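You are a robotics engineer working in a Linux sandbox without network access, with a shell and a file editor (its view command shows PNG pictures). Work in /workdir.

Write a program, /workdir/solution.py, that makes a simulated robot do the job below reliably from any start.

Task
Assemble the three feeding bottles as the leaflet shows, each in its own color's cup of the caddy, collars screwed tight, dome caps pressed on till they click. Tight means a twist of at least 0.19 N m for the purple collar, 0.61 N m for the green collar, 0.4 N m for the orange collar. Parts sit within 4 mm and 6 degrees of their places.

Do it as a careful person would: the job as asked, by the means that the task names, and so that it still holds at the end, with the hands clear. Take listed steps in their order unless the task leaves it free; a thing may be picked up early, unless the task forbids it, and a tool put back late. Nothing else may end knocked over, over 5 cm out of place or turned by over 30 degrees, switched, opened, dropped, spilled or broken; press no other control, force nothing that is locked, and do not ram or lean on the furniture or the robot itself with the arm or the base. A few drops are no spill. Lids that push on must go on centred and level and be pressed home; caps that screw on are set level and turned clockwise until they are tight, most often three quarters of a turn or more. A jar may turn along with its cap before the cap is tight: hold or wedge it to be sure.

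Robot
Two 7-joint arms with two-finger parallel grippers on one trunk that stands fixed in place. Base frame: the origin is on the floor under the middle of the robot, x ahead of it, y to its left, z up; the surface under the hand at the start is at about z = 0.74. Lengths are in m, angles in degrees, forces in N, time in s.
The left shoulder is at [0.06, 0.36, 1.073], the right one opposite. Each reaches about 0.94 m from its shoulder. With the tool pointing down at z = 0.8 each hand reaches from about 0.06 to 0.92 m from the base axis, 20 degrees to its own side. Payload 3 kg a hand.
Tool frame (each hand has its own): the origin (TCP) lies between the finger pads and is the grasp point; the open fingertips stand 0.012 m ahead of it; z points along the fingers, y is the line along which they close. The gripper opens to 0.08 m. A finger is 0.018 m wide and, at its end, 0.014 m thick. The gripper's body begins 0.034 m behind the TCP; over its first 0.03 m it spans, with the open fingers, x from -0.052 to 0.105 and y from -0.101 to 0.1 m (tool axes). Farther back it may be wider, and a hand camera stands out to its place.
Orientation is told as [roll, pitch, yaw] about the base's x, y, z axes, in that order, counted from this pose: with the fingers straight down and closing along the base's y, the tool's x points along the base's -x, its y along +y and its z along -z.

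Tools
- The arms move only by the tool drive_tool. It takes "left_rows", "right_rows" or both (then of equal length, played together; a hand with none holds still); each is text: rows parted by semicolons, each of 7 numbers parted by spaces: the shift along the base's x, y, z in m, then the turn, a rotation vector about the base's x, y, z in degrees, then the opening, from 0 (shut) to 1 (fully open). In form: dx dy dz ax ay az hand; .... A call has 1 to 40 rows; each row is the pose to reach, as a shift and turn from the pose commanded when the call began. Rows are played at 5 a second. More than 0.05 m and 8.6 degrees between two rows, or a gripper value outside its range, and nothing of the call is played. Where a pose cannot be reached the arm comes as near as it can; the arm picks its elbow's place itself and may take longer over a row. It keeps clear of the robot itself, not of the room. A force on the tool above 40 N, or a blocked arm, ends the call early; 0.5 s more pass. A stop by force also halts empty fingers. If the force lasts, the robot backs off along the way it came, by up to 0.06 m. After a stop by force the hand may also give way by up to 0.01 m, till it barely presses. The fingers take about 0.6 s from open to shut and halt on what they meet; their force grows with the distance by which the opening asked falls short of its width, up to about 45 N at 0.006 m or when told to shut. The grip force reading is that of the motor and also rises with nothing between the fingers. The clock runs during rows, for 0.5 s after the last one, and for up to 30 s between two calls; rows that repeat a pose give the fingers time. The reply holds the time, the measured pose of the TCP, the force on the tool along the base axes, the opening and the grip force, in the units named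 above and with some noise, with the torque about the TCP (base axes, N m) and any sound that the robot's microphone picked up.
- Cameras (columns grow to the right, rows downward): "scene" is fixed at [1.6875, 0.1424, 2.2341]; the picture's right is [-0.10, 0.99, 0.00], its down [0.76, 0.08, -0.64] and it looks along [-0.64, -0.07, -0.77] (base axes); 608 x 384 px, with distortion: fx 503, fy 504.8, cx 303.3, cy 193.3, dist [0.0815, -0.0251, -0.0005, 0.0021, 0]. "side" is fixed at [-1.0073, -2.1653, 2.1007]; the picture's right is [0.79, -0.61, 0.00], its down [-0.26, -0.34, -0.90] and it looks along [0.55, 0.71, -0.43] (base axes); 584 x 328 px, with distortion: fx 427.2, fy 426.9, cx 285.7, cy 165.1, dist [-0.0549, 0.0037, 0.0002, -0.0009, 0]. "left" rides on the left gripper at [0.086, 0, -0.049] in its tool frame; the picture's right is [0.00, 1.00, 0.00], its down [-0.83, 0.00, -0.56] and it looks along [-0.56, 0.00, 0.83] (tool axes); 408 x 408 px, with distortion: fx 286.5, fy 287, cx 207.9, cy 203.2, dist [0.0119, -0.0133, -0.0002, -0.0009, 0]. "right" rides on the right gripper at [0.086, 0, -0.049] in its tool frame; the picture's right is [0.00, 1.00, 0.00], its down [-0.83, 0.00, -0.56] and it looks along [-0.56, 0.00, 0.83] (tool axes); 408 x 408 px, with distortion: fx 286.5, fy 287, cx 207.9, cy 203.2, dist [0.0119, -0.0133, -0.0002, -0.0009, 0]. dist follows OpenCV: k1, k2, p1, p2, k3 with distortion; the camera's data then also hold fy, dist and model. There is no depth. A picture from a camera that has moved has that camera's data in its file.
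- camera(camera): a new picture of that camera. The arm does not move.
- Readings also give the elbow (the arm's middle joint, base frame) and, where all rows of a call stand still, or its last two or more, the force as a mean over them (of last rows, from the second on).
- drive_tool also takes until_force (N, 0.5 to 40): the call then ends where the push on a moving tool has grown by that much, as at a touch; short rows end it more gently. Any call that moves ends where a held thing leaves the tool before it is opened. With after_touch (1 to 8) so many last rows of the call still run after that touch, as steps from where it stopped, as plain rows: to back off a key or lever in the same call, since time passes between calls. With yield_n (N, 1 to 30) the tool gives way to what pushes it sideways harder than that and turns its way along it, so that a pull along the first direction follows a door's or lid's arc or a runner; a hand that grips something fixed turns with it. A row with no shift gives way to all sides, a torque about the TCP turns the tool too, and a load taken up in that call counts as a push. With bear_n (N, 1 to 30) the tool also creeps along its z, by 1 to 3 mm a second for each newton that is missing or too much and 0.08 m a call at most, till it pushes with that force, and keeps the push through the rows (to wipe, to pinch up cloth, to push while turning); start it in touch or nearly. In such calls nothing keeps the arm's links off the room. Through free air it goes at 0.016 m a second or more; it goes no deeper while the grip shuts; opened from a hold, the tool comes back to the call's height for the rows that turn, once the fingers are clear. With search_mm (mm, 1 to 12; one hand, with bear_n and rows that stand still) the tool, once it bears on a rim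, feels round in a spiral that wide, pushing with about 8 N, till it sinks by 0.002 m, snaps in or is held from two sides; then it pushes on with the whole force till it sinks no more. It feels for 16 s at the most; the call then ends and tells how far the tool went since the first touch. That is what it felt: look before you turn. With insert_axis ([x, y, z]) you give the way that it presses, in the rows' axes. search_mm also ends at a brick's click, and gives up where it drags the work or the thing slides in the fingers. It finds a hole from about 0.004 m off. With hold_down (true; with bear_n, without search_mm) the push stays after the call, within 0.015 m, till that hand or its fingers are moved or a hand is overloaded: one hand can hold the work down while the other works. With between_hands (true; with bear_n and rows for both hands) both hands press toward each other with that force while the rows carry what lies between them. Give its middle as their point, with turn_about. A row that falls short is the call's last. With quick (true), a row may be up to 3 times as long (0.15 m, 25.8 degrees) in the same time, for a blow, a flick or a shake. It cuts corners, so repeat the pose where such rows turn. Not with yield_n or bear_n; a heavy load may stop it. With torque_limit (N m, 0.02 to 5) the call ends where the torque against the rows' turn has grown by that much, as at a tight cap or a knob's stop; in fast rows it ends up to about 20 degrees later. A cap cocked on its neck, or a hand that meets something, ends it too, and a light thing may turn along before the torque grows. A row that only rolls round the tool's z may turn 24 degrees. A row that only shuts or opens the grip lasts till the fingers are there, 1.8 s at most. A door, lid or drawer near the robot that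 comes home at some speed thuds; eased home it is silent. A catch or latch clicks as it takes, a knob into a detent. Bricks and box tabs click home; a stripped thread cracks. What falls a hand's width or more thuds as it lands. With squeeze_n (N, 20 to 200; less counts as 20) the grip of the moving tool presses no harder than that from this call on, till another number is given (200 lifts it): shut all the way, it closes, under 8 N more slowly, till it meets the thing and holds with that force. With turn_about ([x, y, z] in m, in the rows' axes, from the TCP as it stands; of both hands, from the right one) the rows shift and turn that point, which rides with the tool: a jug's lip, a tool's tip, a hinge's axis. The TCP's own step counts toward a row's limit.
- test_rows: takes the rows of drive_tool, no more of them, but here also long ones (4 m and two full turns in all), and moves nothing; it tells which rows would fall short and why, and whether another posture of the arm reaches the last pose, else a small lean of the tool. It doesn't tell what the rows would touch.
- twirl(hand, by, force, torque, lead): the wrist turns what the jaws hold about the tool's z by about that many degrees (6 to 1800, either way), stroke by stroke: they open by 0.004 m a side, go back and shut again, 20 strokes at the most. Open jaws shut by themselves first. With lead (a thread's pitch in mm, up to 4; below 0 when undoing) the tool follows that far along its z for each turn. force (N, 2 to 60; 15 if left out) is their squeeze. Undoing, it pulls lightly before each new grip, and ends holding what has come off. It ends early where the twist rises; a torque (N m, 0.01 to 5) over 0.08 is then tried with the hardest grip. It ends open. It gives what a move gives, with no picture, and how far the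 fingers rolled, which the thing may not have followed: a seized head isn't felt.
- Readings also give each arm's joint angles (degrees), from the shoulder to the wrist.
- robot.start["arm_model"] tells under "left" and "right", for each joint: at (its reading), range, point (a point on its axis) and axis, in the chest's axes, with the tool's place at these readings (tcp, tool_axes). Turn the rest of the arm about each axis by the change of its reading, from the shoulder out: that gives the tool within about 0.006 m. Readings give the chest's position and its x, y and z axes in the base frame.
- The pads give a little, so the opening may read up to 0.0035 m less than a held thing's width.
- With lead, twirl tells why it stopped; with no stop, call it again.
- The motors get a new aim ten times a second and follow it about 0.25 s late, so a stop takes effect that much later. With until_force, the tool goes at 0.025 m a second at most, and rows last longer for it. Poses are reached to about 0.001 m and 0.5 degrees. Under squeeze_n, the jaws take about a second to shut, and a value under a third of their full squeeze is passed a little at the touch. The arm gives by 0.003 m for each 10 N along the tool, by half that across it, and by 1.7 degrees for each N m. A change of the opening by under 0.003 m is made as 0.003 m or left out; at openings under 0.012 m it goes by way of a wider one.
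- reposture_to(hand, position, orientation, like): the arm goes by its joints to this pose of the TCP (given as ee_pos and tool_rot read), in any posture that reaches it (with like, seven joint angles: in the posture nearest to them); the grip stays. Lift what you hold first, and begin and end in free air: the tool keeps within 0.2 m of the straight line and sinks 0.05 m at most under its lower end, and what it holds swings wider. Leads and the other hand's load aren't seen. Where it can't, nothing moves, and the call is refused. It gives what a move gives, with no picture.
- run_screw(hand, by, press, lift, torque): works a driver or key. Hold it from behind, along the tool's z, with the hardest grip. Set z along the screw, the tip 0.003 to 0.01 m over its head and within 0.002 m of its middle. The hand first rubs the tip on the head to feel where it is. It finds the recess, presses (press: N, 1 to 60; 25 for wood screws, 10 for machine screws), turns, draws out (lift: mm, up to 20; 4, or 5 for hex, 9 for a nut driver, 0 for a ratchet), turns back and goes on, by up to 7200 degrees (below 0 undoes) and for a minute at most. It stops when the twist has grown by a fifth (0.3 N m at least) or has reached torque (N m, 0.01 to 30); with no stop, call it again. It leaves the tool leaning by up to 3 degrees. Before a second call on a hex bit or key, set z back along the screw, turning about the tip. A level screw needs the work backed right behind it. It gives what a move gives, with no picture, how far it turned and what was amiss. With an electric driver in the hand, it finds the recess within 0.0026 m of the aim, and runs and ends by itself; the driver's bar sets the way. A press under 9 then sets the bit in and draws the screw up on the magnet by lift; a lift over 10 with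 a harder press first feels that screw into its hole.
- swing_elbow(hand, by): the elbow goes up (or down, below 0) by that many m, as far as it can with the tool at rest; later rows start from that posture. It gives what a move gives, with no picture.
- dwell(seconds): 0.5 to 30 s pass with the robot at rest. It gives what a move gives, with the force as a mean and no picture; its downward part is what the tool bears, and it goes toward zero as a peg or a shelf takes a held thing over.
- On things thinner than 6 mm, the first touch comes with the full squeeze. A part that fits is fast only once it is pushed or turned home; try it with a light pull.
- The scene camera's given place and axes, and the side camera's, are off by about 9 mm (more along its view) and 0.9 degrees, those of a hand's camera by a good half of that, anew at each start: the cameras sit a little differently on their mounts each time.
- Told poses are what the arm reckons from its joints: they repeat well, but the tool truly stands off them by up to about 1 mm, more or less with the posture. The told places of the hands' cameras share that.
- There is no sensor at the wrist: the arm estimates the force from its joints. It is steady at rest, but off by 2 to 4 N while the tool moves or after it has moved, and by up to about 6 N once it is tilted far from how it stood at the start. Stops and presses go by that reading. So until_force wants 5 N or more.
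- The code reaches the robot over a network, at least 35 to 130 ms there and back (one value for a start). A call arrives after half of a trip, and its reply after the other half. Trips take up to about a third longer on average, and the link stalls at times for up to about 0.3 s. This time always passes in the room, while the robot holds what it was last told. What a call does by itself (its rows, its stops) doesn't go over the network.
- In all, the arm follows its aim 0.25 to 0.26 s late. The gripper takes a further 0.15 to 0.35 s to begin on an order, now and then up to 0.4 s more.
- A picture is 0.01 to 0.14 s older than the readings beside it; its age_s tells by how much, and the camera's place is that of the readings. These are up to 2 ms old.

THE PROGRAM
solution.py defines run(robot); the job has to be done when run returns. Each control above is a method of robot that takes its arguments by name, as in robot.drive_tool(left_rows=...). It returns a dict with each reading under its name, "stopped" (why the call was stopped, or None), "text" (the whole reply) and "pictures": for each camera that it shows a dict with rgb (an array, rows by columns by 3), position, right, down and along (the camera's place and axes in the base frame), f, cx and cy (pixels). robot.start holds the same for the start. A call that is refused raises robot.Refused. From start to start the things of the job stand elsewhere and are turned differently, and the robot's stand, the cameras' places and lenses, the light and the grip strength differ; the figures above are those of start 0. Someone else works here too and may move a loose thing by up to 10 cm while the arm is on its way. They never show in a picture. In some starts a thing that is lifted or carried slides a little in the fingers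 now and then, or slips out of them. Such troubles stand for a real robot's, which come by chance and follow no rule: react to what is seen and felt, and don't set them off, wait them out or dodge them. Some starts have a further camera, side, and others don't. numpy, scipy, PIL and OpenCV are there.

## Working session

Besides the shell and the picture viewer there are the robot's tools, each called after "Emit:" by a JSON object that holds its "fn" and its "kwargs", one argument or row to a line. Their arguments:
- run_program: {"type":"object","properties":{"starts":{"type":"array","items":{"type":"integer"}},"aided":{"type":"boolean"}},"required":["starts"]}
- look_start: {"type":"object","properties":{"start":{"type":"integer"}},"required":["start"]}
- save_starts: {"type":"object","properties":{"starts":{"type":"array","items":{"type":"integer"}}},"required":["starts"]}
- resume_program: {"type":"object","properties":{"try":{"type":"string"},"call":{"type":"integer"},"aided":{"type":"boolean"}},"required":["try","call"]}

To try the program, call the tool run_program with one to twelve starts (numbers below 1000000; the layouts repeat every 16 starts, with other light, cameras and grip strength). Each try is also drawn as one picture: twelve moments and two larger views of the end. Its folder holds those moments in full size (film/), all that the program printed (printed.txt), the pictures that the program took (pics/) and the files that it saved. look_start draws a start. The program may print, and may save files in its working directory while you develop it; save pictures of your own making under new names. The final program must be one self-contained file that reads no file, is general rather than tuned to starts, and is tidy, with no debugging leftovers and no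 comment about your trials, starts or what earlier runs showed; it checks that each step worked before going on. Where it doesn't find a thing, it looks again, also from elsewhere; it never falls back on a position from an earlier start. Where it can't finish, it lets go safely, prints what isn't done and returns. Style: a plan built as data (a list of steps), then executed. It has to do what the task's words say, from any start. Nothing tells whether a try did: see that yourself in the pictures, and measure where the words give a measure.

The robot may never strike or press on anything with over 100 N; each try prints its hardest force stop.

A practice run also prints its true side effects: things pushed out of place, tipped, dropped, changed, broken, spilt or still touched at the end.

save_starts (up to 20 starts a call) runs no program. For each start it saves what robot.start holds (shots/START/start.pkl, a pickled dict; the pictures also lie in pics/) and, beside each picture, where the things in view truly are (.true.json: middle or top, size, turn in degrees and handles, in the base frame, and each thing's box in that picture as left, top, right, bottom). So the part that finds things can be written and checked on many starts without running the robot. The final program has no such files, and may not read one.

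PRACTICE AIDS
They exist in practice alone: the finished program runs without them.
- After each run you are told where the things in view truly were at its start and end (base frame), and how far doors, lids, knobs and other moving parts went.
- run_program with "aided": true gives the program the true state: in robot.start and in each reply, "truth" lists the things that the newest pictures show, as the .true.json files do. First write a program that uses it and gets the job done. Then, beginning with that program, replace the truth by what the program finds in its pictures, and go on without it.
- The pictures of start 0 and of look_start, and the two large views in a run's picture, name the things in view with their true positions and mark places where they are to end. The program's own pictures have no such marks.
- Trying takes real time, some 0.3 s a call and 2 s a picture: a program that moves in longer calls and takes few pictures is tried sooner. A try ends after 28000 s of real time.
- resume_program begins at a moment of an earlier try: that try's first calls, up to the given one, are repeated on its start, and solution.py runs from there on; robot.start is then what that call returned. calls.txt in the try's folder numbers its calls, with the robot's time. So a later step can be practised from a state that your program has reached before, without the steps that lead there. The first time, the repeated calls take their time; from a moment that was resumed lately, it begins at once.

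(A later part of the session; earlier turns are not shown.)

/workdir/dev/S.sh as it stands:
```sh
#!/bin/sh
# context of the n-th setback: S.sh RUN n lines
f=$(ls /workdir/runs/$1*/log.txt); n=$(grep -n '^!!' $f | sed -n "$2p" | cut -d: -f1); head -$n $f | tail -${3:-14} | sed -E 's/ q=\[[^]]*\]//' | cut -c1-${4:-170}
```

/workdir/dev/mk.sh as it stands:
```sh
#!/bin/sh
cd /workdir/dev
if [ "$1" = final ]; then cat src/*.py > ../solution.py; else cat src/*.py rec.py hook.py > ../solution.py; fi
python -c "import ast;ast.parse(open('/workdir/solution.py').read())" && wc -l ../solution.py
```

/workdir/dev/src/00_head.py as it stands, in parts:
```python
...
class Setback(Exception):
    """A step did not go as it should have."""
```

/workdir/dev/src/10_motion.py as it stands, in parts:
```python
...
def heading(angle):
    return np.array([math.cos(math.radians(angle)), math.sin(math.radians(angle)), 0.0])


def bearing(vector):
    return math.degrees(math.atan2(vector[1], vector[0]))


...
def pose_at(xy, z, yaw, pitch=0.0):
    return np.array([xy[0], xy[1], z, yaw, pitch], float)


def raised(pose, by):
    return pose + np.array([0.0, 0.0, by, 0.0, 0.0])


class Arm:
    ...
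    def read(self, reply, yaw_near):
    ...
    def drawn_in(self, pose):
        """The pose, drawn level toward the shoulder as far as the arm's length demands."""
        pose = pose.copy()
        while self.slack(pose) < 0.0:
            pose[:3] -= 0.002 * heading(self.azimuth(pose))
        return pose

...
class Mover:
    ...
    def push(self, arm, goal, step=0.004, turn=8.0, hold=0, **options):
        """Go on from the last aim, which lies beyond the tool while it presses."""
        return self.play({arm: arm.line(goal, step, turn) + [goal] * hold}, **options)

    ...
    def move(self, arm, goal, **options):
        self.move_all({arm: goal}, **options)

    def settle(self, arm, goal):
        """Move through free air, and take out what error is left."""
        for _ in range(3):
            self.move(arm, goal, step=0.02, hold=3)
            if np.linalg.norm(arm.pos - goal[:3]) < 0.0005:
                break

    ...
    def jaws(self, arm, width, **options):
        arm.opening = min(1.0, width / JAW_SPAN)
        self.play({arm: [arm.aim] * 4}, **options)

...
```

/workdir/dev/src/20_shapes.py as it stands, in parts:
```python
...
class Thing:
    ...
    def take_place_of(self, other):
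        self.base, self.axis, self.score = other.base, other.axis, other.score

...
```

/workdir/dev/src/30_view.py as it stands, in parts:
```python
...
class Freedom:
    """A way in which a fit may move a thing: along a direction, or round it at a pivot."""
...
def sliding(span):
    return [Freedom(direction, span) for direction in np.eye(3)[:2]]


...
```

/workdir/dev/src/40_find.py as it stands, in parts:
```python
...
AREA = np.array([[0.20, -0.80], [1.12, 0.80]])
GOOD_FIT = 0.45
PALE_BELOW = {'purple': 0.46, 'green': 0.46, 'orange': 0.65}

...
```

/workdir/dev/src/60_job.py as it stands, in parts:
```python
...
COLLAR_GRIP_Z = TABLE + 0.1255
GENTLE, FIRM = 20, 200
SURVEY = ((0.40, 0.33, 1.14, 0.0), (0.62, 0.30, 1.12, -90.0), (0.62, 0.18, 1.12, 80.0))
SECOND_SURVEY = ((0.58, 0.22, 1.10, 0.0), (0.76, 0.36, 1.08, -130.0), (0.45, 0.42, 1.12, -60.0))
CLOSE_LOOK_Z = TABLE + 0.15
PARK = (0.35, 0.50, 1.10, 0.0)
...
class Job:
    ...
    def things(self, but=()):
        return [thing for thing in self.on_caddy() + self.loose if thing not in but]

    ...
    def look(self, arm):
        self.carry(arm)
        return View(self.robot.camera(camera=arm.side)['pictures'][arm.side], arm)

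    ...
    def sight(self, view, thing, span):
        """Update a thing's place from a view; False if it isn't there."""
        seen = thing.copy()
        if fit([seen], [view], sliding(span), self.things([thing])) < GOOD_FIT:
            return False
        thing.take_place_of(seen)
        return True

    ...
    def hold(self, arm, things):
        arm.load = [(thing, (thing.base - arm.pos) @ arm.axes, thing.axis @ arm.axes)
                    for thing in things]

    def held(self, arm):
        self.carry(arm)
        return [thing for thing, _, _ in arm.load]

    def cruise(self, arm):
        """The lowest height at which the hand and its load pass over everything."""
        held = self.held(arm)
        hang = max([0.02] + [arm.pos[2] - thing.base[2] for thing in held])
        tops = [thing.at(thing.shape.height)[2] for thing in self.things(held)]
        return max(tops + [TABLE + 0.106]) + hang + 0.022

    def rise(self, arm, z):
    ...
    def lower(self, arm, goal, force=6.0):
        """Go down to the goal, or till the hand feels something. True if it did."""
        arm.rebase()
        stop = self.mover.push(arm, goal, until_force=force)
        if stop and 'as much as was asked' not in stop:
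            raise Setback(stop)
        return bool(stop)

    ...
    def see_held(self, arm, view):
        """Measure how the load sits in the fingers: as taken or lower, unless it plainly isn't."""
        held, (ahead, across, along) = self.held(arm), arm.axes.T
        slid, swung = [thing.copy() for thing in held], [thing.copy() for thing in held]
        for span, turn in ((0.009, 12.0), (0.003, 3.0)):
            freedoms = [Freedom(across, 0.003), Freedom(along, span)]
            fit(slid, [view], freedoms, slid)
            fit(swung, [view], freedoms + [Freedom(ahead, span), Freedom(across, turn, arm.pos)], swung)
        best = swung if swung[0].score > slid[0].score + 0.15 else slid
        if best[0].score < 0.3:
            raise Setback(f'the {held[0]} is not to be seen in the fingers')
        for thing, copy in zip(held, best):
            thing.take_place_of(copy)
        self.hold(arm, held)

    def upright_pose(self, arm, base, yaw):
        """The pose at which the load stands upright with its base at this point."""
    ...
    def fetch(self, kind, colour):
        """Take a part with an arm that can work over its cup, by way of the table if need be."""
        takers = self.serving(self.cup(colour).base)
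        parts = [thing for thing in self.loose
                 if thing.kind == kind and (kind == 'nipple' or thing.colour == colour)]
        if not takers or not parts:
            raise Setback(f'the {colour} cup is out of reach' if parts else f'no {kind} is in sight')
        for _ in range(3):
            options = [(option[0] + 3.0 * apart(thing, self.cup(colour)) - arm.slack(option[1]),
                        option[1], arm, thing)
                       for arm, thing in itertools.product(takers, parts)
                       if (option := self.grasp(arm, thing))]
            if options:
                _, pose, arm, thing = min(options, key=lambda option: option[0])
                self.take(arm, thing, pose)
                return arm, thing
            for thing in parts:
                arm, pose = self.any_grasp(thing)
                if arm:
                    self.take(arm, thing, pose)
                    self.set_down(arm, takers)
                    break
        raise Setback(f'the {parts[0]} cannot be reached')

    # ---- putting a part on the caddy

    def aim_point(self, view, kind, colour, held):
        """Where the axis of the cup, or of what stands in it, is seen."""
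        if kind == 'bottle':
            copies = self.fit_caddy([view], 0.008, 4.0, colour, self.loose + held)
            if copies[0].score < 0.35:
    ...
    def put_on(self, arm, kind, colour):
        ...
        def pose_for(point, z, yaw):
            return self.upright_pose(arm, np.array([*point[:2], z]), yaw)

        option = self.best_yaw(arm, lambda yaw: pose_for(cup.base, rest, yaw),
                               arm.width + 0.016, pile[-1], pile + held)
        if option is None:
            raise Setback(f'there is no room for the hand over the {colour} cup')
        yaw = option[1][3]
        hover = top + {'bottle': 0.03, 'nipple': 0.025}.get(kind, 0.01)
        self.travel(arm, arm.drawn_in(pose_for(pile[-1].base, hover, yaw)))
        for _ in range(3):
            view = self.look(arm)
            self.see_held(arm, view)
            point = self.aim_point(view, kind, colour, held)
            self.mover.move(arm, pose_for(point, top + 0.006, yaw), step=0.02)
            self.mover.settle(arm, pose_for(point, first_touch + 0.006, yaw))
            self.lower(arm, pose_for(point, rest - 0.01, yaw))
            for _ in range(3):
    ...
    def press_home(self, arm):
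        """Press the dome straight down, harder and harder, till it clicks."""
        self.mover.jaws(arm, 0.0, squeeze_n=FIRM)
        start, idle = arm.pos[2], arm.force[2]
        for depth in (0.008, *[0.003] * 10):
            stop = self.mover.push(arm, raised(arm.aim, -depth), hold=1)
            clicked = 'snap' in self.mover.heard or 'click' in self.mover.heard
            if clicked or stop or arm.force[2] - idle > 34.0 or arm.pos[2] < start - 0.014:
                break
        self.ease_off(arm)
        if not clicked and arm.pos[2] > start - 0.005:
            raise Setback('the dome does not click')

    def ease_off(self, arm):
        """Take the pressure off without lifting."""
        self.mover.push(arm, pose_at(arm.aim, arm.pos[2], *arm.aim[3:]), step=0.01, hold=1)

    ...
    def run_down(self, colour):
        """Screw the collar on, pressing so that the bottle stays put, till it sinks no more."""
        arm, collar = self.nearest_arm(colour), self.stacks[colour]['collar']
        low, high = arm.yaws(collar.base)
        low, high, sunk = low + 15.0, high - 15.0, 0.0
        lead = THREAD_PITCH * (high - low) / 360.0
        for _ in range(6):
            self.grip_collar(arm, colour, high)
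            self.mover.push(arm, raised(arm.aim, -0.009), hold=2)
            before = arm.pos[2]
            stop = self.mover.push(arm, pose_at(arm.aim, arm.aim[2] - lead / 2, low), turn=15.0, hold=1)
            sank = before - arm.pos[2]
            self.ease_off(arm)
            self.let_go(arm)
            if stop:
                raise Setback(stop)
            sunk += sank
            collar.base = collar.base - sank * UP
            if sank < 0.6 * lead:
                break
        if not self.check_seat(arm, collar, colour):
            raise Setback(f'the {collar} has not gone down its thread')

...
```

```bash
cd /workdir/dev; cat e12.py; sed -n 60,90p ../runs/027_start4/log.txt | sed -E 's/ q=\[[^]]*\]//' | cut -c1-160; cat ../runs/028_start4/log.txt | sed -E 's/ q=\[[^]]*\]//' | cut -c1-160
```

```text
def run(robot):
    robot=_Rec(robot)
    m=Mover(robot); L,R=m.arms
    def P(t):
        T=robot.camera(camera='right')['truth']; b=[x for x in T if 'purple feeding' in x['name']]
        print(t,[(x['centre'],x['tilt']) for x in b],R.pos,R.width)
    m.jaws(R,0.,squeeze_n=200); P('shut')
    m.move(R,raised(R.pose,0.128)); P('up')
    try:
        for i in range(3):
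            m.move(R,pose_at((0.528,0.12),0.97,39),hold=1); P('there')
            m.move(R,pose_at((0.61,-0.04),0.97,25),hold=1); P('back')
    except Setback as e: print(e); P('lost')
    robot.save()
#35 pic 11 right
  -- align_cameras [[2.06, -3.5, -2.19, -0.57, 0.01, 0.85], [0.19, -2.36, 3.66, -0.21, 0.06, 0.44]]
== bring_caddy
== seat bottle purple
== take right purple bottle
#36 [65] R 11r p=[0.6099, -0.0399, 0.8879] r=[-0.1, 0.0, 25.4] F=[-1.6, 1.1, -1.6] Tz=-0.05 w=0.0629 
#37 pic 12 right
  -- sight True purple bottle [ 0.61   -0.0406  0.74  ] lean=0.0 s=0.84 err=[ 2.  -0.6  0. ] tilt=0
#38 [67] R 4r p=[0.6099, -0.0411, 0.8762] r=[0.0, -0.1, 25.3] F=[-1.6, -1.8, 1.8] Tz=0.11 w=0.0629 
#39 [68] R 4r p=[0.6096, -0.0402, 0.876] r=[0.0, 0.0, 25.3] F=[-1.4, -2.7, 0.8] Tz=0.11 w=0.0629 
#40 [70] R 4r p=[0.6107, -0.041, 0.8762] r=[0.0, 0.0, 25.3] F=[-1.1, -1.4, 0.0] Tz=0.11 w=0.0629 
#41 pic 13 right
  -- sight True purple bottle [ 0.6099 -0.0408  0.74  ] lean=0.0 s=0.84 err=[ 1.9 -0.8  0. ] tilt=0
#42 [71] R 4r p=[0.6098, -0.0401, 0.8761] r=[0.0, -0.1, 25.3] F=[-1.0, -1.1, -1.0] Tz=0.1 w=0.0629 
#43 [72] R 4r p=[0.6098, -0.0411, 0.8753] r=[0.0, -0.1, 25.3] F=[-0.8, -0.3, -0.2] Tz=0.1 w=0.0629 
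#44 [74] R 4r p=[0.6098, -0.041, 0.8762] r=[0.0, -0.1, 25.3] F=[-0.9, -0.4, -1.2] Tz=0.05 w=0.0629 
#45 [76] R 9r p=[0.61, -0.0405, 0.842] r=[-0.1, -0.1, 25.3] F=[-1.2, -1.8, 0.6] Tz=0.01 w=0.0629 {'until_force': 6.0}
#46 [79] R 4r p=[0.6102, -0.0407, 0.842] r=[-0.1, -0.1, 25.3] F=[-0.8, -1.3, 0.6] Tz=0.01 w=0.0429 {'squeeze_n': 20}
== put_on right bottle purple
#47 [80] R 3r p=[0.6094, -0.0408, 0.9699] r=[-0.1, 0.0, 25.2] F=[-1.1, 0.1, 0.2] Tz=-0.03 w=0.0429 
#48 [82] R 5r p=[0.5281, 0.0947, 0.9706] r=[-0.1, 0.0, 39.4] F=[-2.2, -1.6, 0.5] Tz=-0.03 w=0.0311 
    >> stopped in row 5 (right hand): the held thing left the tool; the commanded pose is now the measured one
!! setback in put_on stopped in row 5 (right hand): the held thing left the tool; the commanded pose is now the measured one
== recover
== set_down right
#49 pic 14 right
!! setback in see_held the purple bottle is not to be seen in the fingers
== recover
== set_down right
#50 pic 15 right
!! setback in see_held the purple bottle is not to be seen in the fingers
#1 [78] R 4r p=[0.6101, -0.0408, 0.842] r=[0.0, -0.1, 25.3] F=[-1.1, -1.5, 0.4] Tz=-0.05 w=0.0429 {'squeeze_n': 200}
#2 pic 0 right
#3 [80] R 3r p=[0.6096, -0.0409, 0.97] r=[-0.1, 0.0, 25.2] F=[-0.9, 0.6, -0.1] Tz=0.02 w=0.0429 
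#4 pic 1 right
#5 [81] R 6r p=[0.5294, 0.1184, 0.9702] r=[0.0, 0.0, 38.8] F=[-1.6, -0.9, -0.6] Tz=0.05 w=0.0 
    >> heard: thud | stopped in row 6 (right hand): the held thing left the tool; the commanded pose is now the measured one
#6 pic 2 right
```

```bash
cd /workdir/dev; python - <<'E'
import re
p='src/60_job.py'; s=open(p).read()
def rep(a,b):
    global s
    assert s.count(a)==1,(s.count(a),a); s=s.replace(a,b)
rep("""        if fit([seen], [view], sliding(span), self.things([thing])) < GOOD_FIT:
            return False""","""        if fit([seen], [view], sliding(span), self.things([thing])) < FAIR_FIT:
            return False""")
rep("""        slid, swung = [thing.copy() for thing in held], [thing.copy() for thing in held]
        for span, turn in ((0.009, 12.0), (0.003, 3.0)):
            freedoms = [Freedom(across, 0.003), Freedom(along, span)]
            fit(slid, [view], freedoms, slid)
            fit(swung, [view], freedoms + [Freedom(ahead, span), Freedom(across, turn, arm.pos)], swung)
        best = swung if swung[0].score > slid[0].score + 0.15 else slid
        if best[0].score < 0.3:
            raise Setback(f'the {held[0]} is not to be seen in the fingers')
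        for thing, copy in zip(held, best):
            thing.take_place_of(copy)
        self.hold(arm, held)
""","""        slid, swung = [thing.copy() for thing in held], [thing.copy() for thing in held]
        others = self.things(held)
        for span, turn in ((0.009, 12.0), (0.003, 3.0)):
            shifts = [Freedom(across, 0.003), Freedom(along, span)]
            swing = [Freedom(across, turn, arm.pos)]
            fit(slid, [view], shifts + swing * (len(held) > 1), slid + others)
            fit(swung, [view], shifts + swing + [Freedom(ahead, span)], swung + others)
        best = swung if swung[0].score > slid[0].score + 0.15 else slid
        if best[0].score >= FAIR_FIT:
            for thing, copy in zip(held, best):
                thing.take_place_of(copy)
            self.hold(arm, held)
""")
rep("""        hover = top + {'bottle': 0.03, 'nipple': 0.025}.get(kind, 0.01)
""","""        hover = top + 0.03
        home = rest + {'bottle': 0.006, 'collar': 0.01}.get(kind, 0.003)
""")
rep("""        for _ in range(3):
            view = self.look(arm)
            self.see_held(arm, view)
            point = self.aim_point(view, kind, colour, held)
            self.mover.move(arm, pose_for(point, top + 0.006, yaw), step=0.02)
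            self.mover.settle(arm, pose_for(point, first_touch + 0.006, yaw))
            self.lower(arm, pose_for(point, rest - 0.01, yaw))
            for _ in range(3):
                if kind == 'bottle' and rest + 0.004 < self.held(arm)[0].base[2] < top - 0.005:
                    self.lower(arm, pose_for(point, rest - 0.006, yaw), 15.0)
            if self.held(arm)[0].base[2] < rest + {'bottle': 0.006, 'collar': 0.01}.get(kind, 0.003):
                return
            self.mover.move(arm, arm.drawn_in(pose_for(point, hover, yaw)), step=0.02, hold=1)
        raise Setback(f'the {held[0]} does not go into its place')
""","""        for _ in range(3):
            view = self.look(arm)
            self.see_held(arm, view)
            point = self.aim_point(view, kind, colour, held)
            self.mover.move(arm, pose_for(point, top + 0.006, yaw), step=0.02)
            self.mover.settle(arm, pose_for(point, first_touch + 0.006, yaw))
            if self.feel_in(arm, pose_for(point, rest - 0.01, yaw), home):
                return
            self.mover.move(arm, arm.drawn_in(pose_for(point, hover, yaw)), step=0.02, hold=1)
        raise Setback(f'the {held[0]} does not go into its place')

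    def feel_in(self, arm, goal, home):
        \"\"\"Lower the load till its base is below home, trying beside the goal where it hangs.\"\"\"
        self.lower(arm, goal)
        way = bearing(arm.pos - goal[:3])
        for far, turn in NUDGES:
            if self.held(arm)[0].base[2] < home:
                break
            beside = goal + [*(far * heading(way + turn)), 0.0, 0.0]
            self.mover.move(arm, pose_at(beside, arm.pos[2] + 0.004, *goal[3:]), hold=3)
            self.lower(arm, beside)
        return self.held(arm)[0].base[2] < home
""")
rep("""GENTLE, FIRM = 20, 200
""","""GENTLE, FIRM = 20, 200
NUDGES = ((0.0018, 0), (0.0018, 60), (0.0018, -60), (0.0034, 0), (0.0018, 120), (0.0018, -120),
          (0.0018, 180))
""")
rep("""        start, idle = arm.pos[2], arm.force[2]
        for depth in (0.008, *[0.003] * 10):
            stop = self.mover.push(arm, raised(arm.aim, -depth), hold=1)
            clicked = 'snap' in self.mover.heard or 'click' in self.mover.heard
            if clicked or stop or arm.force[2] - idle > 34.0 or arm.pos[2] < start - 0.014:
                break
        self.ease_off(arm)
        if not clicked and arm.pos[2] > start - 0.005:
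            raise Setback('the dome does not click')
""","""        start = arm.pos[2]
        clicked = self.press(arm, 32.0)
        self.ease_off(arm)
        if not clicked and arm.pos[2] > start - 0.005:
            raise Setback('the dome does not click')

    def press(self, arm, force):
        \"\"\"Press down step by step till the force is there, or till it clicks. True if it did.\"\"\"
        start, idle = arm.pos[2], arm.force[2]
        for _ in range(16):
            stop = self.mover.push(arm, raised(arm.aim, -0.0025), hold=1)
            if 'snap' in self.mover.heard or 'click' in self.mover.heard:
                return True
            if stop or arm.force[2] - idle > force or arm.pos[2] < start - 0.014:
                break
        return False
""")
rep("""            self.mover.push(arm, raised(arm.aim, -0.009), hold=2)
            before""","""            self.press(arm, 10.0)
            before""")
rep("""        held = self.held(arm)
        if held and arm.width > 0.015:
""","""        held = self.held(arm)
        if held:
            self.mover.jaws(arm, 0.0)
        if held and arm.width > 0.012:
""")
open(p,'w').write(s)
p='src/40_find.py'; s=open(p).read()
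rep("GOOD_FIT = 0.45\n","GOOD_FIT, FAIR_FIT = 0.45, 0.3\n")
open(p,'w').write(s)
E
./mk.sh
```

```text
1600 ../solution.py
```

Emit:
{"fn": "run_program", "kwargs": {
  "starts": [2,3,5,6,7,8],
  "aided": true
}}

```text
start 2: the program ran to its end; ended at 1211 s after 801 calls; force stops 0; side effects: none; picture: runs/029_start2/film.png
truly, at the start (base frame, m): bottle caddy middle [0.853, 0.124, 0.758], turned 93.0 degrees; purple feeding bottle middle [0.673, -0.052, 0.793], turned 84.0 degrees; bottle nipple middle [0.801, -0.319, 0.762], turned 15.0 degrees; green feeding bottle middle [0.846, -0.233, 0.793], turned 133.0 degrees; bottle nipple middle [0.718, 0.056, 0.762], turned -118.0 degrees; orange feeding bottle middle [0.584, 0.135, 0.793], turned -172.0 degrees; bottle nipple middle [0.726, -0.386, 0.762], turned -61.0 degrees; purple collar middle [0.501, 0.006, 0.752], turned 0.0 degrees; purple dome cap middle [0.805, 0.385, 0.76], turned 148.0 degrees; green collar middle [0.675, 0.335, 0.752], turned 29.0 degrees; green dome cap middle [0.651, -0.185, 0.76], turned 160.0 degrees; orange collar middle [0.719, -0.295, 0.752], turned -51.0 degrees; orange dome cap middle [0.668, 0.152, 0.76], turned 96.0 degrees
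truly, at the end (base frame, m): bottle caddy middle [0.793, 0.201, 0.758], turned 97.0 degrees; purple feeding bottle middle [0.803, 0.116, 0.802], turned -112.0 degrees; bottle nipple middle [0.782, 0.286, 0.872], turned 172.0 degrees; green feeding bottle middle [0.791, 0.2, 0.802], turned -63.0 degrees; bottle nipple middle [0.803, 0.116, 0.872], turned 5.0 degrees; orange feeding bottle middle [0.781, 0.286, 0.802], turned -33.0 degrees; bottle nipple middle [0.792, 0.201, 0.872], turned 103.0 degrees; purple collar middle [0.803, 0.116, 0.856], turned -90.0 degrees; purple dome cap middle [0.803, 0.116, 0.882], turned -155.0 degrees; green collar middle [0.791, 0.2, 0.856], turned -102.0 degrees; green dome cap middle [0.791, 0.2, 0.882], turned 179.0 degrees; orange collar middle [0.781, 0.286, 0.856], turned -125.0 degrees; orange dome cap middle [0.781, 0.286, 0.882], turned 99.0 degrees
bottle on the green cup: stopped in row 3 (right hand): the held thing left the tool; the commanded pose is now the measured one
nipple on the green cup: stopped in row 4 (left hand): the held thing left the tool; the commanded pose is now the measured one
Done.

start 3: the program ran to its end; ended at 1027 s after 659 calls; force stops 0; side effects: none; picture: runs/029_start3/film.png
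truly, at the start (base frame, m): bottle caddy middle [0.681, -0.172, 0.758], turned -84.0 degrees; purple feeding bottle middle [0.744, 0.092, 0.793], turned -164.0 degrees; bottle nipple middle [0.718, -0.362, 0.762], turned 42.0 degrees; green feeding bottle middle [0.686, -0.515, 0.793], turned -111.0 degrees; bottle nipple middle [0.538, -0.016, 0.762], turned 2.0 degrees; orange feeding bottle middle [0.843, 0.145, 0.793], turned -161.0 degrees; bottle nipple middle [0.546, -0.268, 0.762], turned 157.0 degrees; purple collar middle [0.453, -0.533, 0.752], turned 51.0 degrees; purple dome cap middle [0.504, -0.095, 0.76], turned 162.0 degrees; green collar middle [0.561, 0.112, 0.752], turned -116.0 degrees; green dome cap middle [0.414, -0.114, 0.76], turned -127.0 degrees; orange collar middle [0.842, -0.485, 0.752], turned -44.0 degrees; orange dome cap middle [0.456, -0.255, 0.76], turned -61.0 degrees; leaflet middle [0.915, -0.16, 0.873], turned -91.0 degrees
truly, at the end (base frame, m): 
green collar screwed down: the green collar has not gone down its thread
collar on the orange cup: the fingers do not hold the orange collar
collar on the orange cup: out of reach
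recovering: out of reach
recovering: out of reach
collar on the orange cup: out of reach
recovering: out of reach
collar on the orange cup: the orange collar does not sit right
Not done: collar on the orange cup; orange collar screwed down; orange collar tight; dome on the orange cup

start 5: the program ran to its end; ended at 883 s after 632 calls; force stops 0; side effects: none; picture: runs/029_start5/film.png
truly, at the start (base frame, m): bottle caddy middle [0.708, -0.162, 0.758], turned -86.0 degrees; purple feeding bottle middle [0.524, 0.257, 0.793], turned -48.0 degrees; bottle nipple middle [0.801, -0.292, 0.762], turned 97.0 degrees; green feeding bottle middle [0.585, -0.207, 0.793], turned -152.0 degrees; bottle nipple middle [0.599, -0.096, 0.762], turned 144.0 degrees; orange feeding bottle middle [0.689, 0.163, 0.793], turned 26.0 degrees; bottle nipple middle [0.48, 0.004, 0.762], turned -89.0 degrees; purple collar middle [0.454, -0.232, 0.752], turned 154.0 degrees; purple dome cap middle [0.708, 0.035, 0.76], turned 12.0 degrees; green collar middle [0.531, 0.164, 0.752], turned -91.0 degrees; green dome cap middle [0.586, -0.465, 0.76], turned -78.0 degrees; orange collar middle [0.721, -0.437, 0.752], turned 162.0 degrees; orange dome cap middle [0.443, -0.118, 0.76], turned -2.0 degrees; leaflet middle [0.914, -0.04, 0.873], turned -91.0 degrees
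truly, at the end (base frame, m): bottle caddy middle [0.709, -0.162, 0.758], turned -86.0 degrees; purple feeding bottle middle [0.701, -0.078, 0.802], turned 56.0 degrees; bottle nipple middle [0.713, -0.248, 0.872], turned -99.0 degrees; green feeding bottle middle [0.709, -0.161, 0.802], turned 14.0 degrees; bottle nipple middle [0.701, -0.079, 0.872], turned -80.0 degrees; orange feeding bottle middle [0.714, -0.247, 0.802], turned 142.0 degrees; bottle nipple middle [0.708, -0.162, 0.872], turned 53.0 degrees; purple collar middle [0.701, -0.078, 0.856], turned 68.0 degrees; purple dome cap middle [0.701, -0.078, 0.882], turned -6.0 degrees; green collar middle [0.709, -0.161, 0.856], turned 177.0 degrees; green dome cap middle [0.709, -0.161, 0.882], turned -20.0 degrees; orange collar middle [0.714, -0.247, 0.856], turned 120.0 degrees; orange dome cap middle [0.714, -0.247, 0.882], turned 6.0 degrees
Done.

start 6: the program ran to its end; ended at 937 s after 629 calls; force stops 0; side effects: none; picture: runs/029_start6/film.png
truly, at the start (base frame, m): bottle caddy middle [0.39, -0.136, 0.758], turned 30.0 degrees; purple feeding bottle middle [0.578, 0.162, 0.793], turned 92.0 degrees; bottle nipple middle [0.591, -0.338, 0.762], turned 52.0 degrees; green feeding bottle middle [0.607, -0.184, 0.793], turned -173.0 degrees; bottle nipple middle [0.757, 0.001, 0.762], turned -34.0 degrees; orange feeding bottle middle [0.482, 0.202, 0.793], turned -40.0 degrees; bottle nipple middle [0.664, -0.499, 0.762], turned 157.0 degrees; purple collar middle [0.754, -0.086, 0.752], turned 139.0 degrees; purple dome cap middle [0.631, -0.027, 0.76], turned 137.0 degrees; green collar middle [0.511, 0.054, 0.752], turned 124.0 degrees; green dome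 cap middle [0.671, -0.28, 0.76], turned 25.0 degrees; orange collar middle [0.583, -0.451, 0.752], turned 60.0 degrees; orange dome cap middle [0.737, 0.142, 0.76], turned 98.0 degrees
truly, at the end (base frame, m): bottle caddy middle [0.391, -0.135, 0.758], turned 30.0 degrees; purple feeding bottle middle [0.317, -0.178, 0.802], turned 164.0 degrees; bottle nipple middle [0.316, -0.178, 0.872], turned -156.0 degrees; green feeding bottle middle [0.392, -0.136, 0.802], turned -11.0 degrees; bottle nipple middle [0.393, -0.136, 0.872], turned 101.0 degrees; orange feeding bottle middle [0.465, -0.093, 0.802], turned 89.0 degrees; bottle nipple middle [0.466, -0.092, 0.872], turned 19.0 degrees; purple collar middle [0.317, -0.178, 0.856], turned 52.0 degrees; purple dome cap middle [0.317, -0.178, 0.882], turned 142.0 degrees; green collar middle [0.392, -0.136, 0.856], turned 34.0 degrees; green dome cap middle [0.392, -0.136, 0.882], turned 43.0 degrees; orange collar middle [0.465, -0.093, 0.856], turned 48.0 degrees; orange dome cap middle [0.465, -0.093, 0.882], turned 98.0 degrees
Done.

start 7: the program ran to its end; ended at 877 s after 615 calls; force stops 0; side effects: none; picture: runs/029_start7/film.png
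truly, at the start (base frame, m): bottle caddy middle [0.715, -0.095, 0.758], turned -90.0 degrees; purple feeding bottle middle [0.624, 0.242, 0.793], turned -17.0 degrees; bottle nipple middle [0.694, -0.376, 0.762], turned 12.0 degrees; green feeding bottle middle [0.356, -0.265, 0.793], turned -13.0 degrees; bottle nipple middle [0.756, 0.252, 0.762], turned -42.0 degrees; orange feeding bottle middle [0.75, 0.134, 0.793], turned -179.0 degrees; bottle nipple middle [0.562, -0.345, 0.762], turned -59.0 degrees; purple collar middle [0.736, -0.295, 0.752], turned -91.0 degrees; purple dome cap middle [0.611, -0.197, 0.76], turned -48.0 degrees; green collar middle [0.615, 0.081, 0.752], turned 148.0 degrees; green dome cap middle [0.502, -0.123, 0.76], turned -23.0 degrees; orange collar middle [0.846, -0.355, 0.752], turned 111.0 degrees; orange dome cap middle [0.532, 0.169, 0.76], turned -102.0 degrees; leaflet middle [0.934, -0.022, 0.873], turned -93.0 degrees
truly, at the end (base frame, m): bottle caddy middle [0.717, -0.095, 0.758], turned -90.0 degrees; purple feeding bottle middle [0.717, -0.011, 0.802], turned 106.0 degrees; green feeding bottle middle [0.717, -0.094, 0.802], turned 152.0 degrees; bottle nipple middle [0.717, -0.01, 0.872], turned 86.0 degrees; orange feeding bottle middle [0.716, -0.18, 0.802], turned -57.0 degrees; bottle nipple middle [0.718, -0.094, 0.872], turned 111.0 degrees; purple collar middle [0.717, -0.011, 0.856], turned -96.0 degrees; purple dome cap middle [0.717, -0.011, 0.882], turned -37.0 degrees; green collar middle [0.717, -0.094, 0.856], turned 93.0 degrees; green dome cap middle [0.717, -0.094, 0.882], turned -29.0 degrees; orange collar middle [0.716, -0.18, 0.856], turned 59.0 degrees; orange dome cap middle [0.716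, -0.18, 0.882], turned -113.0 degrees
Done.

start 8: the program ran to its end; ended at 948 s after 651 calls; force stops 0; side effects: none; picture: runs/029_start8/film.png
truly, at the start (base frame, m): bottle caddy middle [0.723, -0.055, 0.758], turned 143.0 degrees; purple feeding bottle middle [0.463, -0.054, 0.793], turned 158.0 degrees; bottle nipple middle [0.743, -0.384, 0.762], turned -36.0 degrees; green feeding bottle middle [0.831, -0.238, 0.793], turned -76.0 degrees; bottle nipple middle [0.858, 0.205, 0.762], turned -142.0 degrees; orange feeding bottle middle [0.693, 0.184, 0.793], turned -133.0 degrees; bottle nipple middle [0.63, -0.277, 0.762], turned -67.0 degrees; purple collar middle [0.436, -0.322, 0.752], turned -142.0 degrees; purple dome cap middle [0.596, 0.323, 0.76], turned 128.0 degrees; green collar middle [0.534, 0.031, 0.752], turned -86.0 degrees; green dome cap middle [0.537, -0.296, 0.76], turned 6.0 degrees; orange collar middle [0.74, -0.289, 0.752], turned 14.0 degrees; orange dome cap middle [0.465, -0.169, 0.76], turned -145.0 degrees; leaflet middle [0.979, -0.06, 0.873], turned -91.0 degrees
truly, at the end (base frame, m): bottle caddy middle [0.724, -0.054, 0.758], turned 143.0 degrees; purple feeding bottle middle [0.791, -0.106, 0.802], turned -79.0 degrees; bottle nipple middle [0.723, -0.054, 0.872], turned 133.0 degrees; green feeding bottle middle [0.723, -0.055, 0.802], turned 89.0 degrees; bottle nipple middle [0.656, -0.004, 0.872], turned 8.0 degrees; orange feeding bottle middle [0.655, -0.004, 0.802], turned 14.0 degrees; bottle nipple middle [0.79, -0.106, 0.872], turned 91.0 degrees; purple collar middle [0.791, -0.106, 0.856], turned 132.0 degrees; purple dome cap middle [0.791, -0.106, 0.882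], turned 106.0 degrees; green collar middle [0.723, -0.055, 0.856], turned 168.0 degrees; green dome cap middle [0.723, -0.055, 0.882], turned 23.0 degrees; orange collar middle [0.655, -0.004, 0.856], turned -51.0 degrees; orange dome cap middle [0.655, -0.004, 0.882], turned -149.0 degrees
nipple on the purple cup: the nipple is not where it was
Done.
```

```bash
cd /workdir/dev; grep -n -A32 '^== bring_caddy' ../runs/029_start2/log.txt | sed -E 's/ q=\[[^]]*\]//' | cut -c1-150; for k in 1 2; do ./S.sh 029_start2 $k 7 150; done; grep -A14 -- '-- survey' ../runs/029_start2/log.txt | grep -E "green bottle|nipple" | cut -c1-120
```

```text
63:== bring_caddy
64-== take left green cup 200
65-#37 [60] R 1r p=[0.674, -0.0521, 0.9175] r=[-0.1, 0.3, -53.1] F=[1.0, -1.1, -0.3] Tz=0.11 w=0.08 
66-#38 [64] R 13r p=[0.3501, -0.4989, 1.1001] r=[0.3, -0.1, 0.1] F=[3.1, 0.0, -0.5] Tz=-0.05 w=0.08 
67-#39 [65] R 1r p=[0.3503, -0.5003, 1.1] r=[0.2, 0.1, 0.1] F=[2.0, 0.0, -0.9] Tz=-0.04 w=0.08 {'hand': 'right', 'position': [0.35, -0.5, 1.1], 'orien
68-#40 [69] L 16r p=[0.8542, 0.1258, 0.8871] r=[0.1, -11.8, -31.3] F=[0.6, 0.2, -1.0] Tz=0.01 w=0.08 
69-#41 pic 12 left
70-  -- sight True green cup [0.8523 0.1251 0.749 ] lean=0.0 s=0.79 err=[-0.7  1.1  0. ] tilt=0
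71-#42 [71] L 8r p=[0.8528, 0.1251, 0.8067] r=[0.1, -12.0, -31.2] F=[1.0, 0.4, -0.3] Tz=0.02 w=0.08 
72-#43 [72] L 4r p=[0.8527, 0.125, 0.8067] r=[0.1, -12.0, -31.2] F=[1.0, 0.4, -0.4] Tz=0.02 w=0.08 
73-#44 [74] L 4r p=[0.8516, 0.1246, 0.8058] r=[0.1, -12.0, -31.2] F=[0.4, 0.7, 0.1] Tz=0.11 w=0.08 
74-#45 pic 13 left
75-  -- sight True green cup [0.8524 0.1252 0.749 ] lean=0.0 s=0.59 err=[-0.6  1.2  0. ] tilt=0
76-#46 [75] L 4r p=[0.8524, 0.1253, 0.8061] r=[0.1, -12.0, -31.2] F=[0.8, 1.0, 0.3] Tz=0.08 w=0.08 
77-#47 [78] L 10r p=[0.8525, 0.1251, 0.7706] r=[0.1, -12.0, -31.3] F=[0.1, 1.1, 0.1] Tz=0.08 w=0.08 {'until_force': 6.0}
78-#48 [80] L 4r p=[0.8521, 0.1252, 0.7705] r=[0.1, -12.0, -31.4] F=[1.0, 0.8, -0.4] Tz=0.0 w=0.0707 {'squeeze_n': 200}
79-#49 [84] L 20r p=[0.7908, 0.202, 0.7696] r=[0.0, -12.0, -26.6] F=[-0.1, 0.1, 0.0] Tz=0.3 w=0.0708 
80-#50 [86] L 4r p=[0.7907, 0.2018, 0.7706] r=[0.1, -12.0, -26.6] F=[-0.4, 1.3, -0.4] Tz=0.29 w=0.0748 
81-#51 [88] L 4r p=[0.7907, 0.2018, 0.7706] r=[0.1, -12.0, -26.6] F=[-0.6, 1.2, -0.3] Tz=0.29 w=0.0798 
82-#52 [90] L 4r p=[0.7901, 0.2022, 0.9393] r=[0.0, -11.9, -26.6] F=[1.3, 1.7, -1.0] Tz=0.1 w=0.0798 
83-#53 pic 14 left
84-== seat bottle purple
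85-== take left purple bottle
86-#54 [91] R 1r p=[0.3499, -0.5002, 1.1001] r=[0.2, 0.1, 0.1] F=[1.4, 0.8, -0.9] Tz=-0.04 w=0.08 {'hand': 'right', 'position': [0.3503, -0.5003, 1.1]
87-#55 [94] L 8r p=[0.6754, -0.0526, 0.8882] r=[0.1, 0.0, -39.0] F=[0.4, 0.5, 0.4] Tz=0.13 w=0.0628 
88-#56 pic 15 left
89-  -- sight True purple bottle [ 0.6729 -0.0509  0.74  ] lean=0.0 s=0.83 err=[-0.1  1.1  0. ] tilt=0
90-#57 [95] L 4r p=[0.6725, -0.0507, 0.8759] r=[0.1, 0.0, -39.0] F=[-0.1, 0.7, 0.8] Tz=0.44 w=0.0628 
91-#58 pic 16 left
92-  -- sight True purple bottle [ 0.6731 -0.0512  0.74  ] lean=0.0 s=0.85 err=[0.1 0.8 0. ] tilt=0
93-#59 [97] L 4r p=[0.6735, -0.0505, 0.8759] r=[0.1, 0.0, -39.0] F=[0.3, 0.2, 1.2] Tz=0.26 w=0.0628 
94-#60 [98] L 4r p=[0.6734, -0.0517, 0.8761] r=[0.1, 0.0, -39.0] F=[-0.5, 0.8, 0.3] Tz=0.1 w=0.0628 
95-#61 [100] L 4r p=[0.6727, -0.0516, 0.8761] r=[0.1, 0.0, -39.0] F=[-0.6, 0.1, 0.5] Tz=0.12 w=0.0628 
#85 [137] R 4r p=[0.8481, -0.2341, 0.8764] r=[0.3, 0.1, 4.3] F=[3.1, 0.1, -0.2] Tz=0.06 w=0.063 
#86 [139] R 9r p=[0.8481, -0.2333, 0.8425] r=[0.3, 0.1, 4.3] F=[-0.3, -0.8, 2.2] Tz=0.08 w=0.063 {'until_force': 6.0}
#87 [141] R 4r p=[0.8481, -0.2334, 0.8424] r=[0.3, 0.1, 4.3] F=[0.0, -1.1, 2.1] Tz=0.09 w=0.0428 {'squeeze_n': 20}
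== set_down right
#88 [143] R 3r p=[0.8472, -0.2332, 0.9412] r=[0.4, 0.2, 4.3] F=[1.9, -0.2, 0.7] Tz=0.14 w=0.0259 
    >> stopped in row 3 (right hand): the held thing left the tool; the commanded pose is now the measured one
!! setback in set_down stopped in row 3 (right hand): the held thing left the tool; the commanded pose is now the measured one
#229 [361] L 4r p=[0.5386, -0.2191, 0.7625] r=[-0.4, 0.4, -45.7] F=[-0.7, 1.0, 0.6] Tz=-0.13 w=0.0268 {'squeeze_n': 20}
== put_on left nipple green
#230 [362] R 1r p=[0.35, -0.4998, 1.1] r=[-0.2, -0.2, -0.2] F=[1.3, -1.3, -1.4] Tz=0.15 w=0.043 {'hand': 'right', 'position': [0.3503, -0.4996, 1.1002
#231 [363] L 4r p=[0.539, -0.2189, 0.9387] r=[-0.1, 0.6, -46.2] F=[-0.1, 0.5, -1.7] Tz=0.18 w=0.0268 
#232 [365] L 12r p=[0.6152, -0.0912, 0.9385] r=[-0.1, 0.6, -40.5] F=[0.6, 0.2, -0.1] Tz=0.1 w=0.0 
    >> heard: thud | stopped in row 4 (left hand): the held thing left the tool; the commanded pose is now the measured one
!! setback in put_on stopped in row 4 (left hand): the held thing left the tool; the commanded pose is now the measured one
     nipple [0.719  0.0574 0.74  ] lean=0.0 s=0.86 err=[1.  1.4 0.6] tilt=0
     nipple [ 0.8032 -0.3184  0.74  ] lean=0.0 s=0.85 err=[2.2 0.6 0.6] tilt=0
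     nipple [ 0.7283 -0.3852  0.74  ] lean=0.0 s=0.81 err=[2.3 0.8 0.6] tilt=0
     green bottle [ 0.8483 -0.2324  0.74  ] lean=0.0 s=0.77 err=[ 2.3  0.6 -0. ] tilt=0
     nipple [0.7191 0.057  0.74  ] lean=0.0 s=0.87 err=[1.1 1.  0.6] tilt=0
     nipple [ 0.7282 -0.3854  0.74  ] lean=0.0 s=0.86 err=[2.2 0.6 0.6] tilt=0
     nipple [ 0.8031 -0.3188  0.74  ] lean=0.0 s=0.85 err=[2.1 0.2 0.6] tilt=0
     green bottle [ 0.8501 -0.2322  0.74  ] lean=0.0 s=0.71 err=[ 2.1  0.8 -0. ] tilt=0
     nipple [0.8032 0.1174 0.849 ] lean=0.0 s=0.85 err=[ 2.2  1.4 -0.4] tilt=0
     green bottle [0.794  0.2024 0.749 ] lean=0.0 s=0.86 err=[ 1.   1.4 -0. ] tilt=0
     nipple [ 0.5855 -0.148   0.74  ] lean=0.0 s=0.87 err=[1.5 0.  0.6] tilt=0
     nipple [ 0.8031 -0.3186  0.74  ] lean=0.0 s=0.85 err=[2.1 0.4 0.6] tilt=0
```

```bash
cd /workdir/dev; ./S.sh 029_start3 1 42 140 | grep -v '>>'; ./S.sh 029_start3 2 26 150
```

```text
#320 [503] R 4r p=[0.5644, 0.1121, 0.793] r=[0.0, 0.2, 38.4] F=[0.5, 0.1, 1.0] Tz=-0.07 w=0.0731 
#321 [504] R 4r p=[0.563, 0.1115, 0.794] r=[0.0, 0.2, 38.4] F=[1.1, -0.5, 0.9] Tz=0.05 w=0.0731 
#322 [507] R 9r p=[0.5635, 0.1127, 0.7604] r=[0.1, 0.2, 38.4] F=[2.4, -0.3, 0.9] Tz=0.01 w=0.0731 {'until_force': 6.0}
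#323 [510] R 4r p=[0.5634, 0.1126, 0.7603] r=[0.1, 0.2, 38.4] F=[2.4, -0.3, 1.0] Tz=0.01 w=0.0534 {'squeeze_n': 20}
== put_on right collar green
#324 [511] R 4r p=[0.5629, 0.1121, 0.9363] r=[0.0, 0.3, 38.5] F=[1.8, 0.6, -1.4] Tz=0.04 w=0.0534 
#325 [513] R 8r p=[0.6811, -0.173, 0.9442] r=[-0.1, 0.2, 41.7] F=[0.7, -0.9, -0.6] Tz=-0.12 w=0.0534 
#326 pic 53 right
  -- see_held green collar [ 0.6816 -0.1739  0.9246] lean=0.2 s=0.73 err=[2.6 0.1 0.5] tilt=0 in tool [ 0.2 -1.  19.6] [0.2 0.1]
  -- sight True green bottle [ 0.6817 -0.1739  0.749 ] lean=0.0 s=0.89 err=[ 1.7 -0.9  0. ] tilt=0
  -- sight True nipple [ 0.6812 -0.1731  0.849 ] lean=0.0 s=0.78 err=[ 2.2 -0.1 -0.4] tilt=0
  -- aim_point [ 0.6815 -0.1735  0.799 ] 
#327 [515] R 2r p=[0.6808, -0.173, 0.9206] r=[0.3, -0.1, 41.7] F=[1.4, 1.9, -0.1] Tz=-0.09 w=0.0534 
#328 [516] R 5r p=[0.6814, -0.1724, 0.8834] r=[0.3, -0.1, 41.7] F=[1.7, 0.6, 0.3] Tz=-0.05 w=0.0534 
#329 [518] R 4r p=[0.6808, -0.1721, 0.8844] r=[0.3, -0.1, 41.7] F=[1.0, 0.6, 1.1] Tz=-0.09 w=0.0534 
#330 [519] R 4r p=[0.6805, -0.1723, 0.8834] r=[0.3, -0.1, 41.7] F=[2.4, 0.3, 1.9] Tz=-0.05 w=0.0534 
#331 [521] R 7r p=[0.6821, -0.1724, 0.87] r=[0.2, -0.1, 41.7] F=[0.8, -0.8, 0.8] Tz=0.0 w=0.0534 {'until_force': 6.0}
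#332 [523] R 4r p=[0.6808, -0.1731, 0.8701] r=[0.2, -0.1, 41.7] F=[1.3, -0.6, 0.1] Tz=-0.14 w=0.0574 
#333 [525] R 4r p=[0.6808, -0.1731, 0.8701] r=[0.2, -0.1, 41.7] F=[1.3, -0.6, 0.1] Tz=-0.13 w=0.0693 
#334 [526] R 1r p=[0.6814, -0.1732, 0.9086] r=[0.2, -0.1, 41.7] F=[2.5, -1.1, -1.3] Tz=0.04 w=0.0693 
#335 pic 54 right
  -- check_seat True green collar [ 0.6829 -0.1731  0.8492] lean=0.0 s=0.79 err=[ 2.9 -0.1 -0.9] tilt=0
== run_down green
#336 [527] R 1r p=[0.6821, -0.1729, 0.9182] r=[0.2, -0.1, 41.7] F=[2.0, -0.5, 1.3] Tz=0.03 w=0.0693 
#337 [529] R 9r p=[0.6829, -0.1726, 0.9185] r=[0.4, 0.1, -163.4] F=[2.9, -0.3, 0.9] Tz=-0.05 w=0.0693 
#338 pic 55 right
  -- sight True green collar [ 0.6809 -0.1743  0.8492] lean=0.0 s=0.81 err=[ 0.9 -1.3 -0.9] tilt=0
#339 [530] R 2r p=[0.6812, -0.1742, 0.8855] r=[0.4, 0.1, -163.5] F=[0.9, 0.5, 1.6] Tz=0.05 w=0.0693 
#340 [532] R 4r p=[0.6809, -0.1747, 0.8664] r=[0.4, 0.1, -163.5] F=[1.5, -1.5, 0.5] Tz=0.12 w=0.0693 
#341 [534] R 4r p=[0.681, -0.1747, 0.8666] r=[0.5, 0.1, -163.5] F=[1.4, -1.6, 0.9] Tz=0.11 w=0.0525 {'squeeze_n': 200}
#342 [535] R 2r p=[0.6812, -0.1745, 0.8664] r=[0.5, 0.0, -163.5] F=[0.8, -1.5, 4.6] Tz=0.1 w=0.0525 
#343 [536] R 2r p=[0.6817, -0.1741, 0.8661] r=[0.6, 0.0, -163.5] F=[-1.3, -1.9, 11.0] Tz=0.06 w=0.0525 
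#344 [539] R 11r p=[0.6808, -0.1741, 0.8647] r=[0.5, -0.2, 31.9] F=[-0.6, 0.9, 8.3] Tz=0.09 w=0.0525 
#345 [541] R 8r p=[0.6823, -0.1741, 0.8646] r=[0.6, 0.0, -73.3] F=[2.9, 0.9, 8.0] Tz=0.06 w=0.0525 
#346 [542] R 2r p=[0.6811, -0.1743, 0.8648] r=[0.4, 0.2, -73.3] F=[3.0, 0.5, 1.9] Tz=-0.01 w=0.0525 
#347 [544] R 4r p=[0.6803, -0.1743, 0.8647] r=[0.3, 0.2, -73.3] F=[2.3, -0.1, 1.4] Tz=-0.04 w=0.0565 
#348 [546] R 4r p=[0.6813, -0.1744, 0.8648] r=[0.3, 0.2, -73.3] F=[2.9, -1.4, 1.7] Tz=0.0 w=0.0687 
#349 [546] R 1r p=[0.6804, -0.1748, 0.9059] r=[0.3, 0.2, -73.3] F=[1.3, -0.6, 0.9] Tz=-0.08 w=0.0687 
#350 pic 56 right
  -- check_seat False green collar [ 0.6825 -0.1747  0.848 ] lean=0.0 s=0.87 err=[ 2.5 -1.7 -0.1] tilt=0
!! setback in run_down the green collar has not gone down its thread
#451 [705] R 4r p=[0.682, -0.1717, 0.8973] r=[0.0, 0.1, 51.9] F=[2.0, -1.1, -0.9] Tz=-0.12 w=0.0516 
#452 [708] R 11r p=[0.683, -0.173, 0.8673] r=[0.0, 0.1, 51.9] F=[1.2, 0.8, 0.4] Tz=-0.06 w=0.0516 {'until_force': 6.0}
    >> stopped in row 10 (right hand): touch
#453 [710] R 4r p=[0.683, -0.173, 0.8673] r=[0.0, 0.1, 51.9] F=[1.2, 0.9, 0.2] Tz=-0.06 w=0.0554 
#454 [711] R 4r p=[0.683, -0.173, 0.8673] r=[0.0, 0.1, 51.9] F=[1.1, 0.9, 0.3] Tz=-0.06 w=0.0676 
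#455 [712] R 1r p=[0.6822, -0.1736, 0.9021] r=[0.0, 0.1, 52.0] F=[1.3, 0.1, -1.5] Tz=-0.09 w=0.0676 
#456 pic 70 right
  -- check_seat True green collar [ 0.6844 -0.1727  0.8437] lean=0.0 s=0.79 err=[ 2.4 -0.7 -0.4] tilt=0
== seat collar orange
== take right orange collar
#457 [714] R 1r p=[0.6824, -0.1729, 0.9364] r=[0.0, 0.1, 51.9] F=[1.2, -0.1, 0.7] Tz=-0.02 w=0.0725 
#458 [715] R 1r p=[0.6825, -0.1727, 0.9367] r=[-0.1, 0.1, 52.0] F=[1.7, -0.6, 0.9] Tz=-0.07 w=0.0725 {'hand': 'right', 'by': 0.3}
    >> right hand out of reach, approached as far as the arm can: row 1
#459 [718] R 10r p=[0.8437, -0.4829, 0.9363] r=[-0.1, -12.1, -13.9] F=[1.5, 0.6, 0.2] Tz=-0.02 w=0.0725 
#460 pic 71 right
  -- sight True orange collar [ 0.8438 -0.4861  0.74  ] lean=0.0 s=0.95 err=[ 1.8 -1.1 -0.1] tilt=0
#461 [721] R 11r p=[0.8437, -0.4867, 0.7944] r=[-0.2, -12.1, -13.8] F=[2.3, -0.8, -0.2] Tz=-0.09 w=0.0725 
#462 [722] R 4r p=[0.8443, -0.4855, 0.7945] r=[-0.2, -12.1, -13.8] F=[1.4, -1.5, -0.3] Tz=-0.01 w=0.0725 
#463 [724] R 4r p=[0.8438, -0.4868, 0.7955] r=[-0.2, -12.1, -13.8] F=[0.3, -0.5, -1.7] Tz=0.06 w=0.0725 
#464 pic 72 right
  -- sight True orange collar [ 0.8444 -0.4865  0.74  ] lean=0.0 s=0.89 err=[ 2.4 -1.5 -0.1] tilt=0
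#465 [725] R 4r p=[0.8437, -0.4866, 0.7944] r=[-0.2, -12.1, -13.8] F=[-0.1, 0.2, -1.1] Tz=0.04 w=0.0725 
#466 [727] R 4r p=[0.8446, -0.486, 0.7948] r=[-0.2, -12.1, -13.8] F=[2.2, 0.0, -1.0] Tz=-0.1 w=0.0725 
#467 [729] R 9r p=[0.8443, -0.4864, 0.7609] r=[-0.2, -12.1, -13.8] F=[1.8, 0.5, -0.5] Tz=-0.1 w=0.0725 {'until_force': 6.0}
#468 [734] R 4r p=[0.8443, -0.4863, 0.761] r=[-0.1, -12.1, -13.8] F=[1.9, 0.5, -0.4] Tz=-0.09 w=0.0 {'squeeze_n': 20}
!! setback in take the fingers do not hold the orange collar
```

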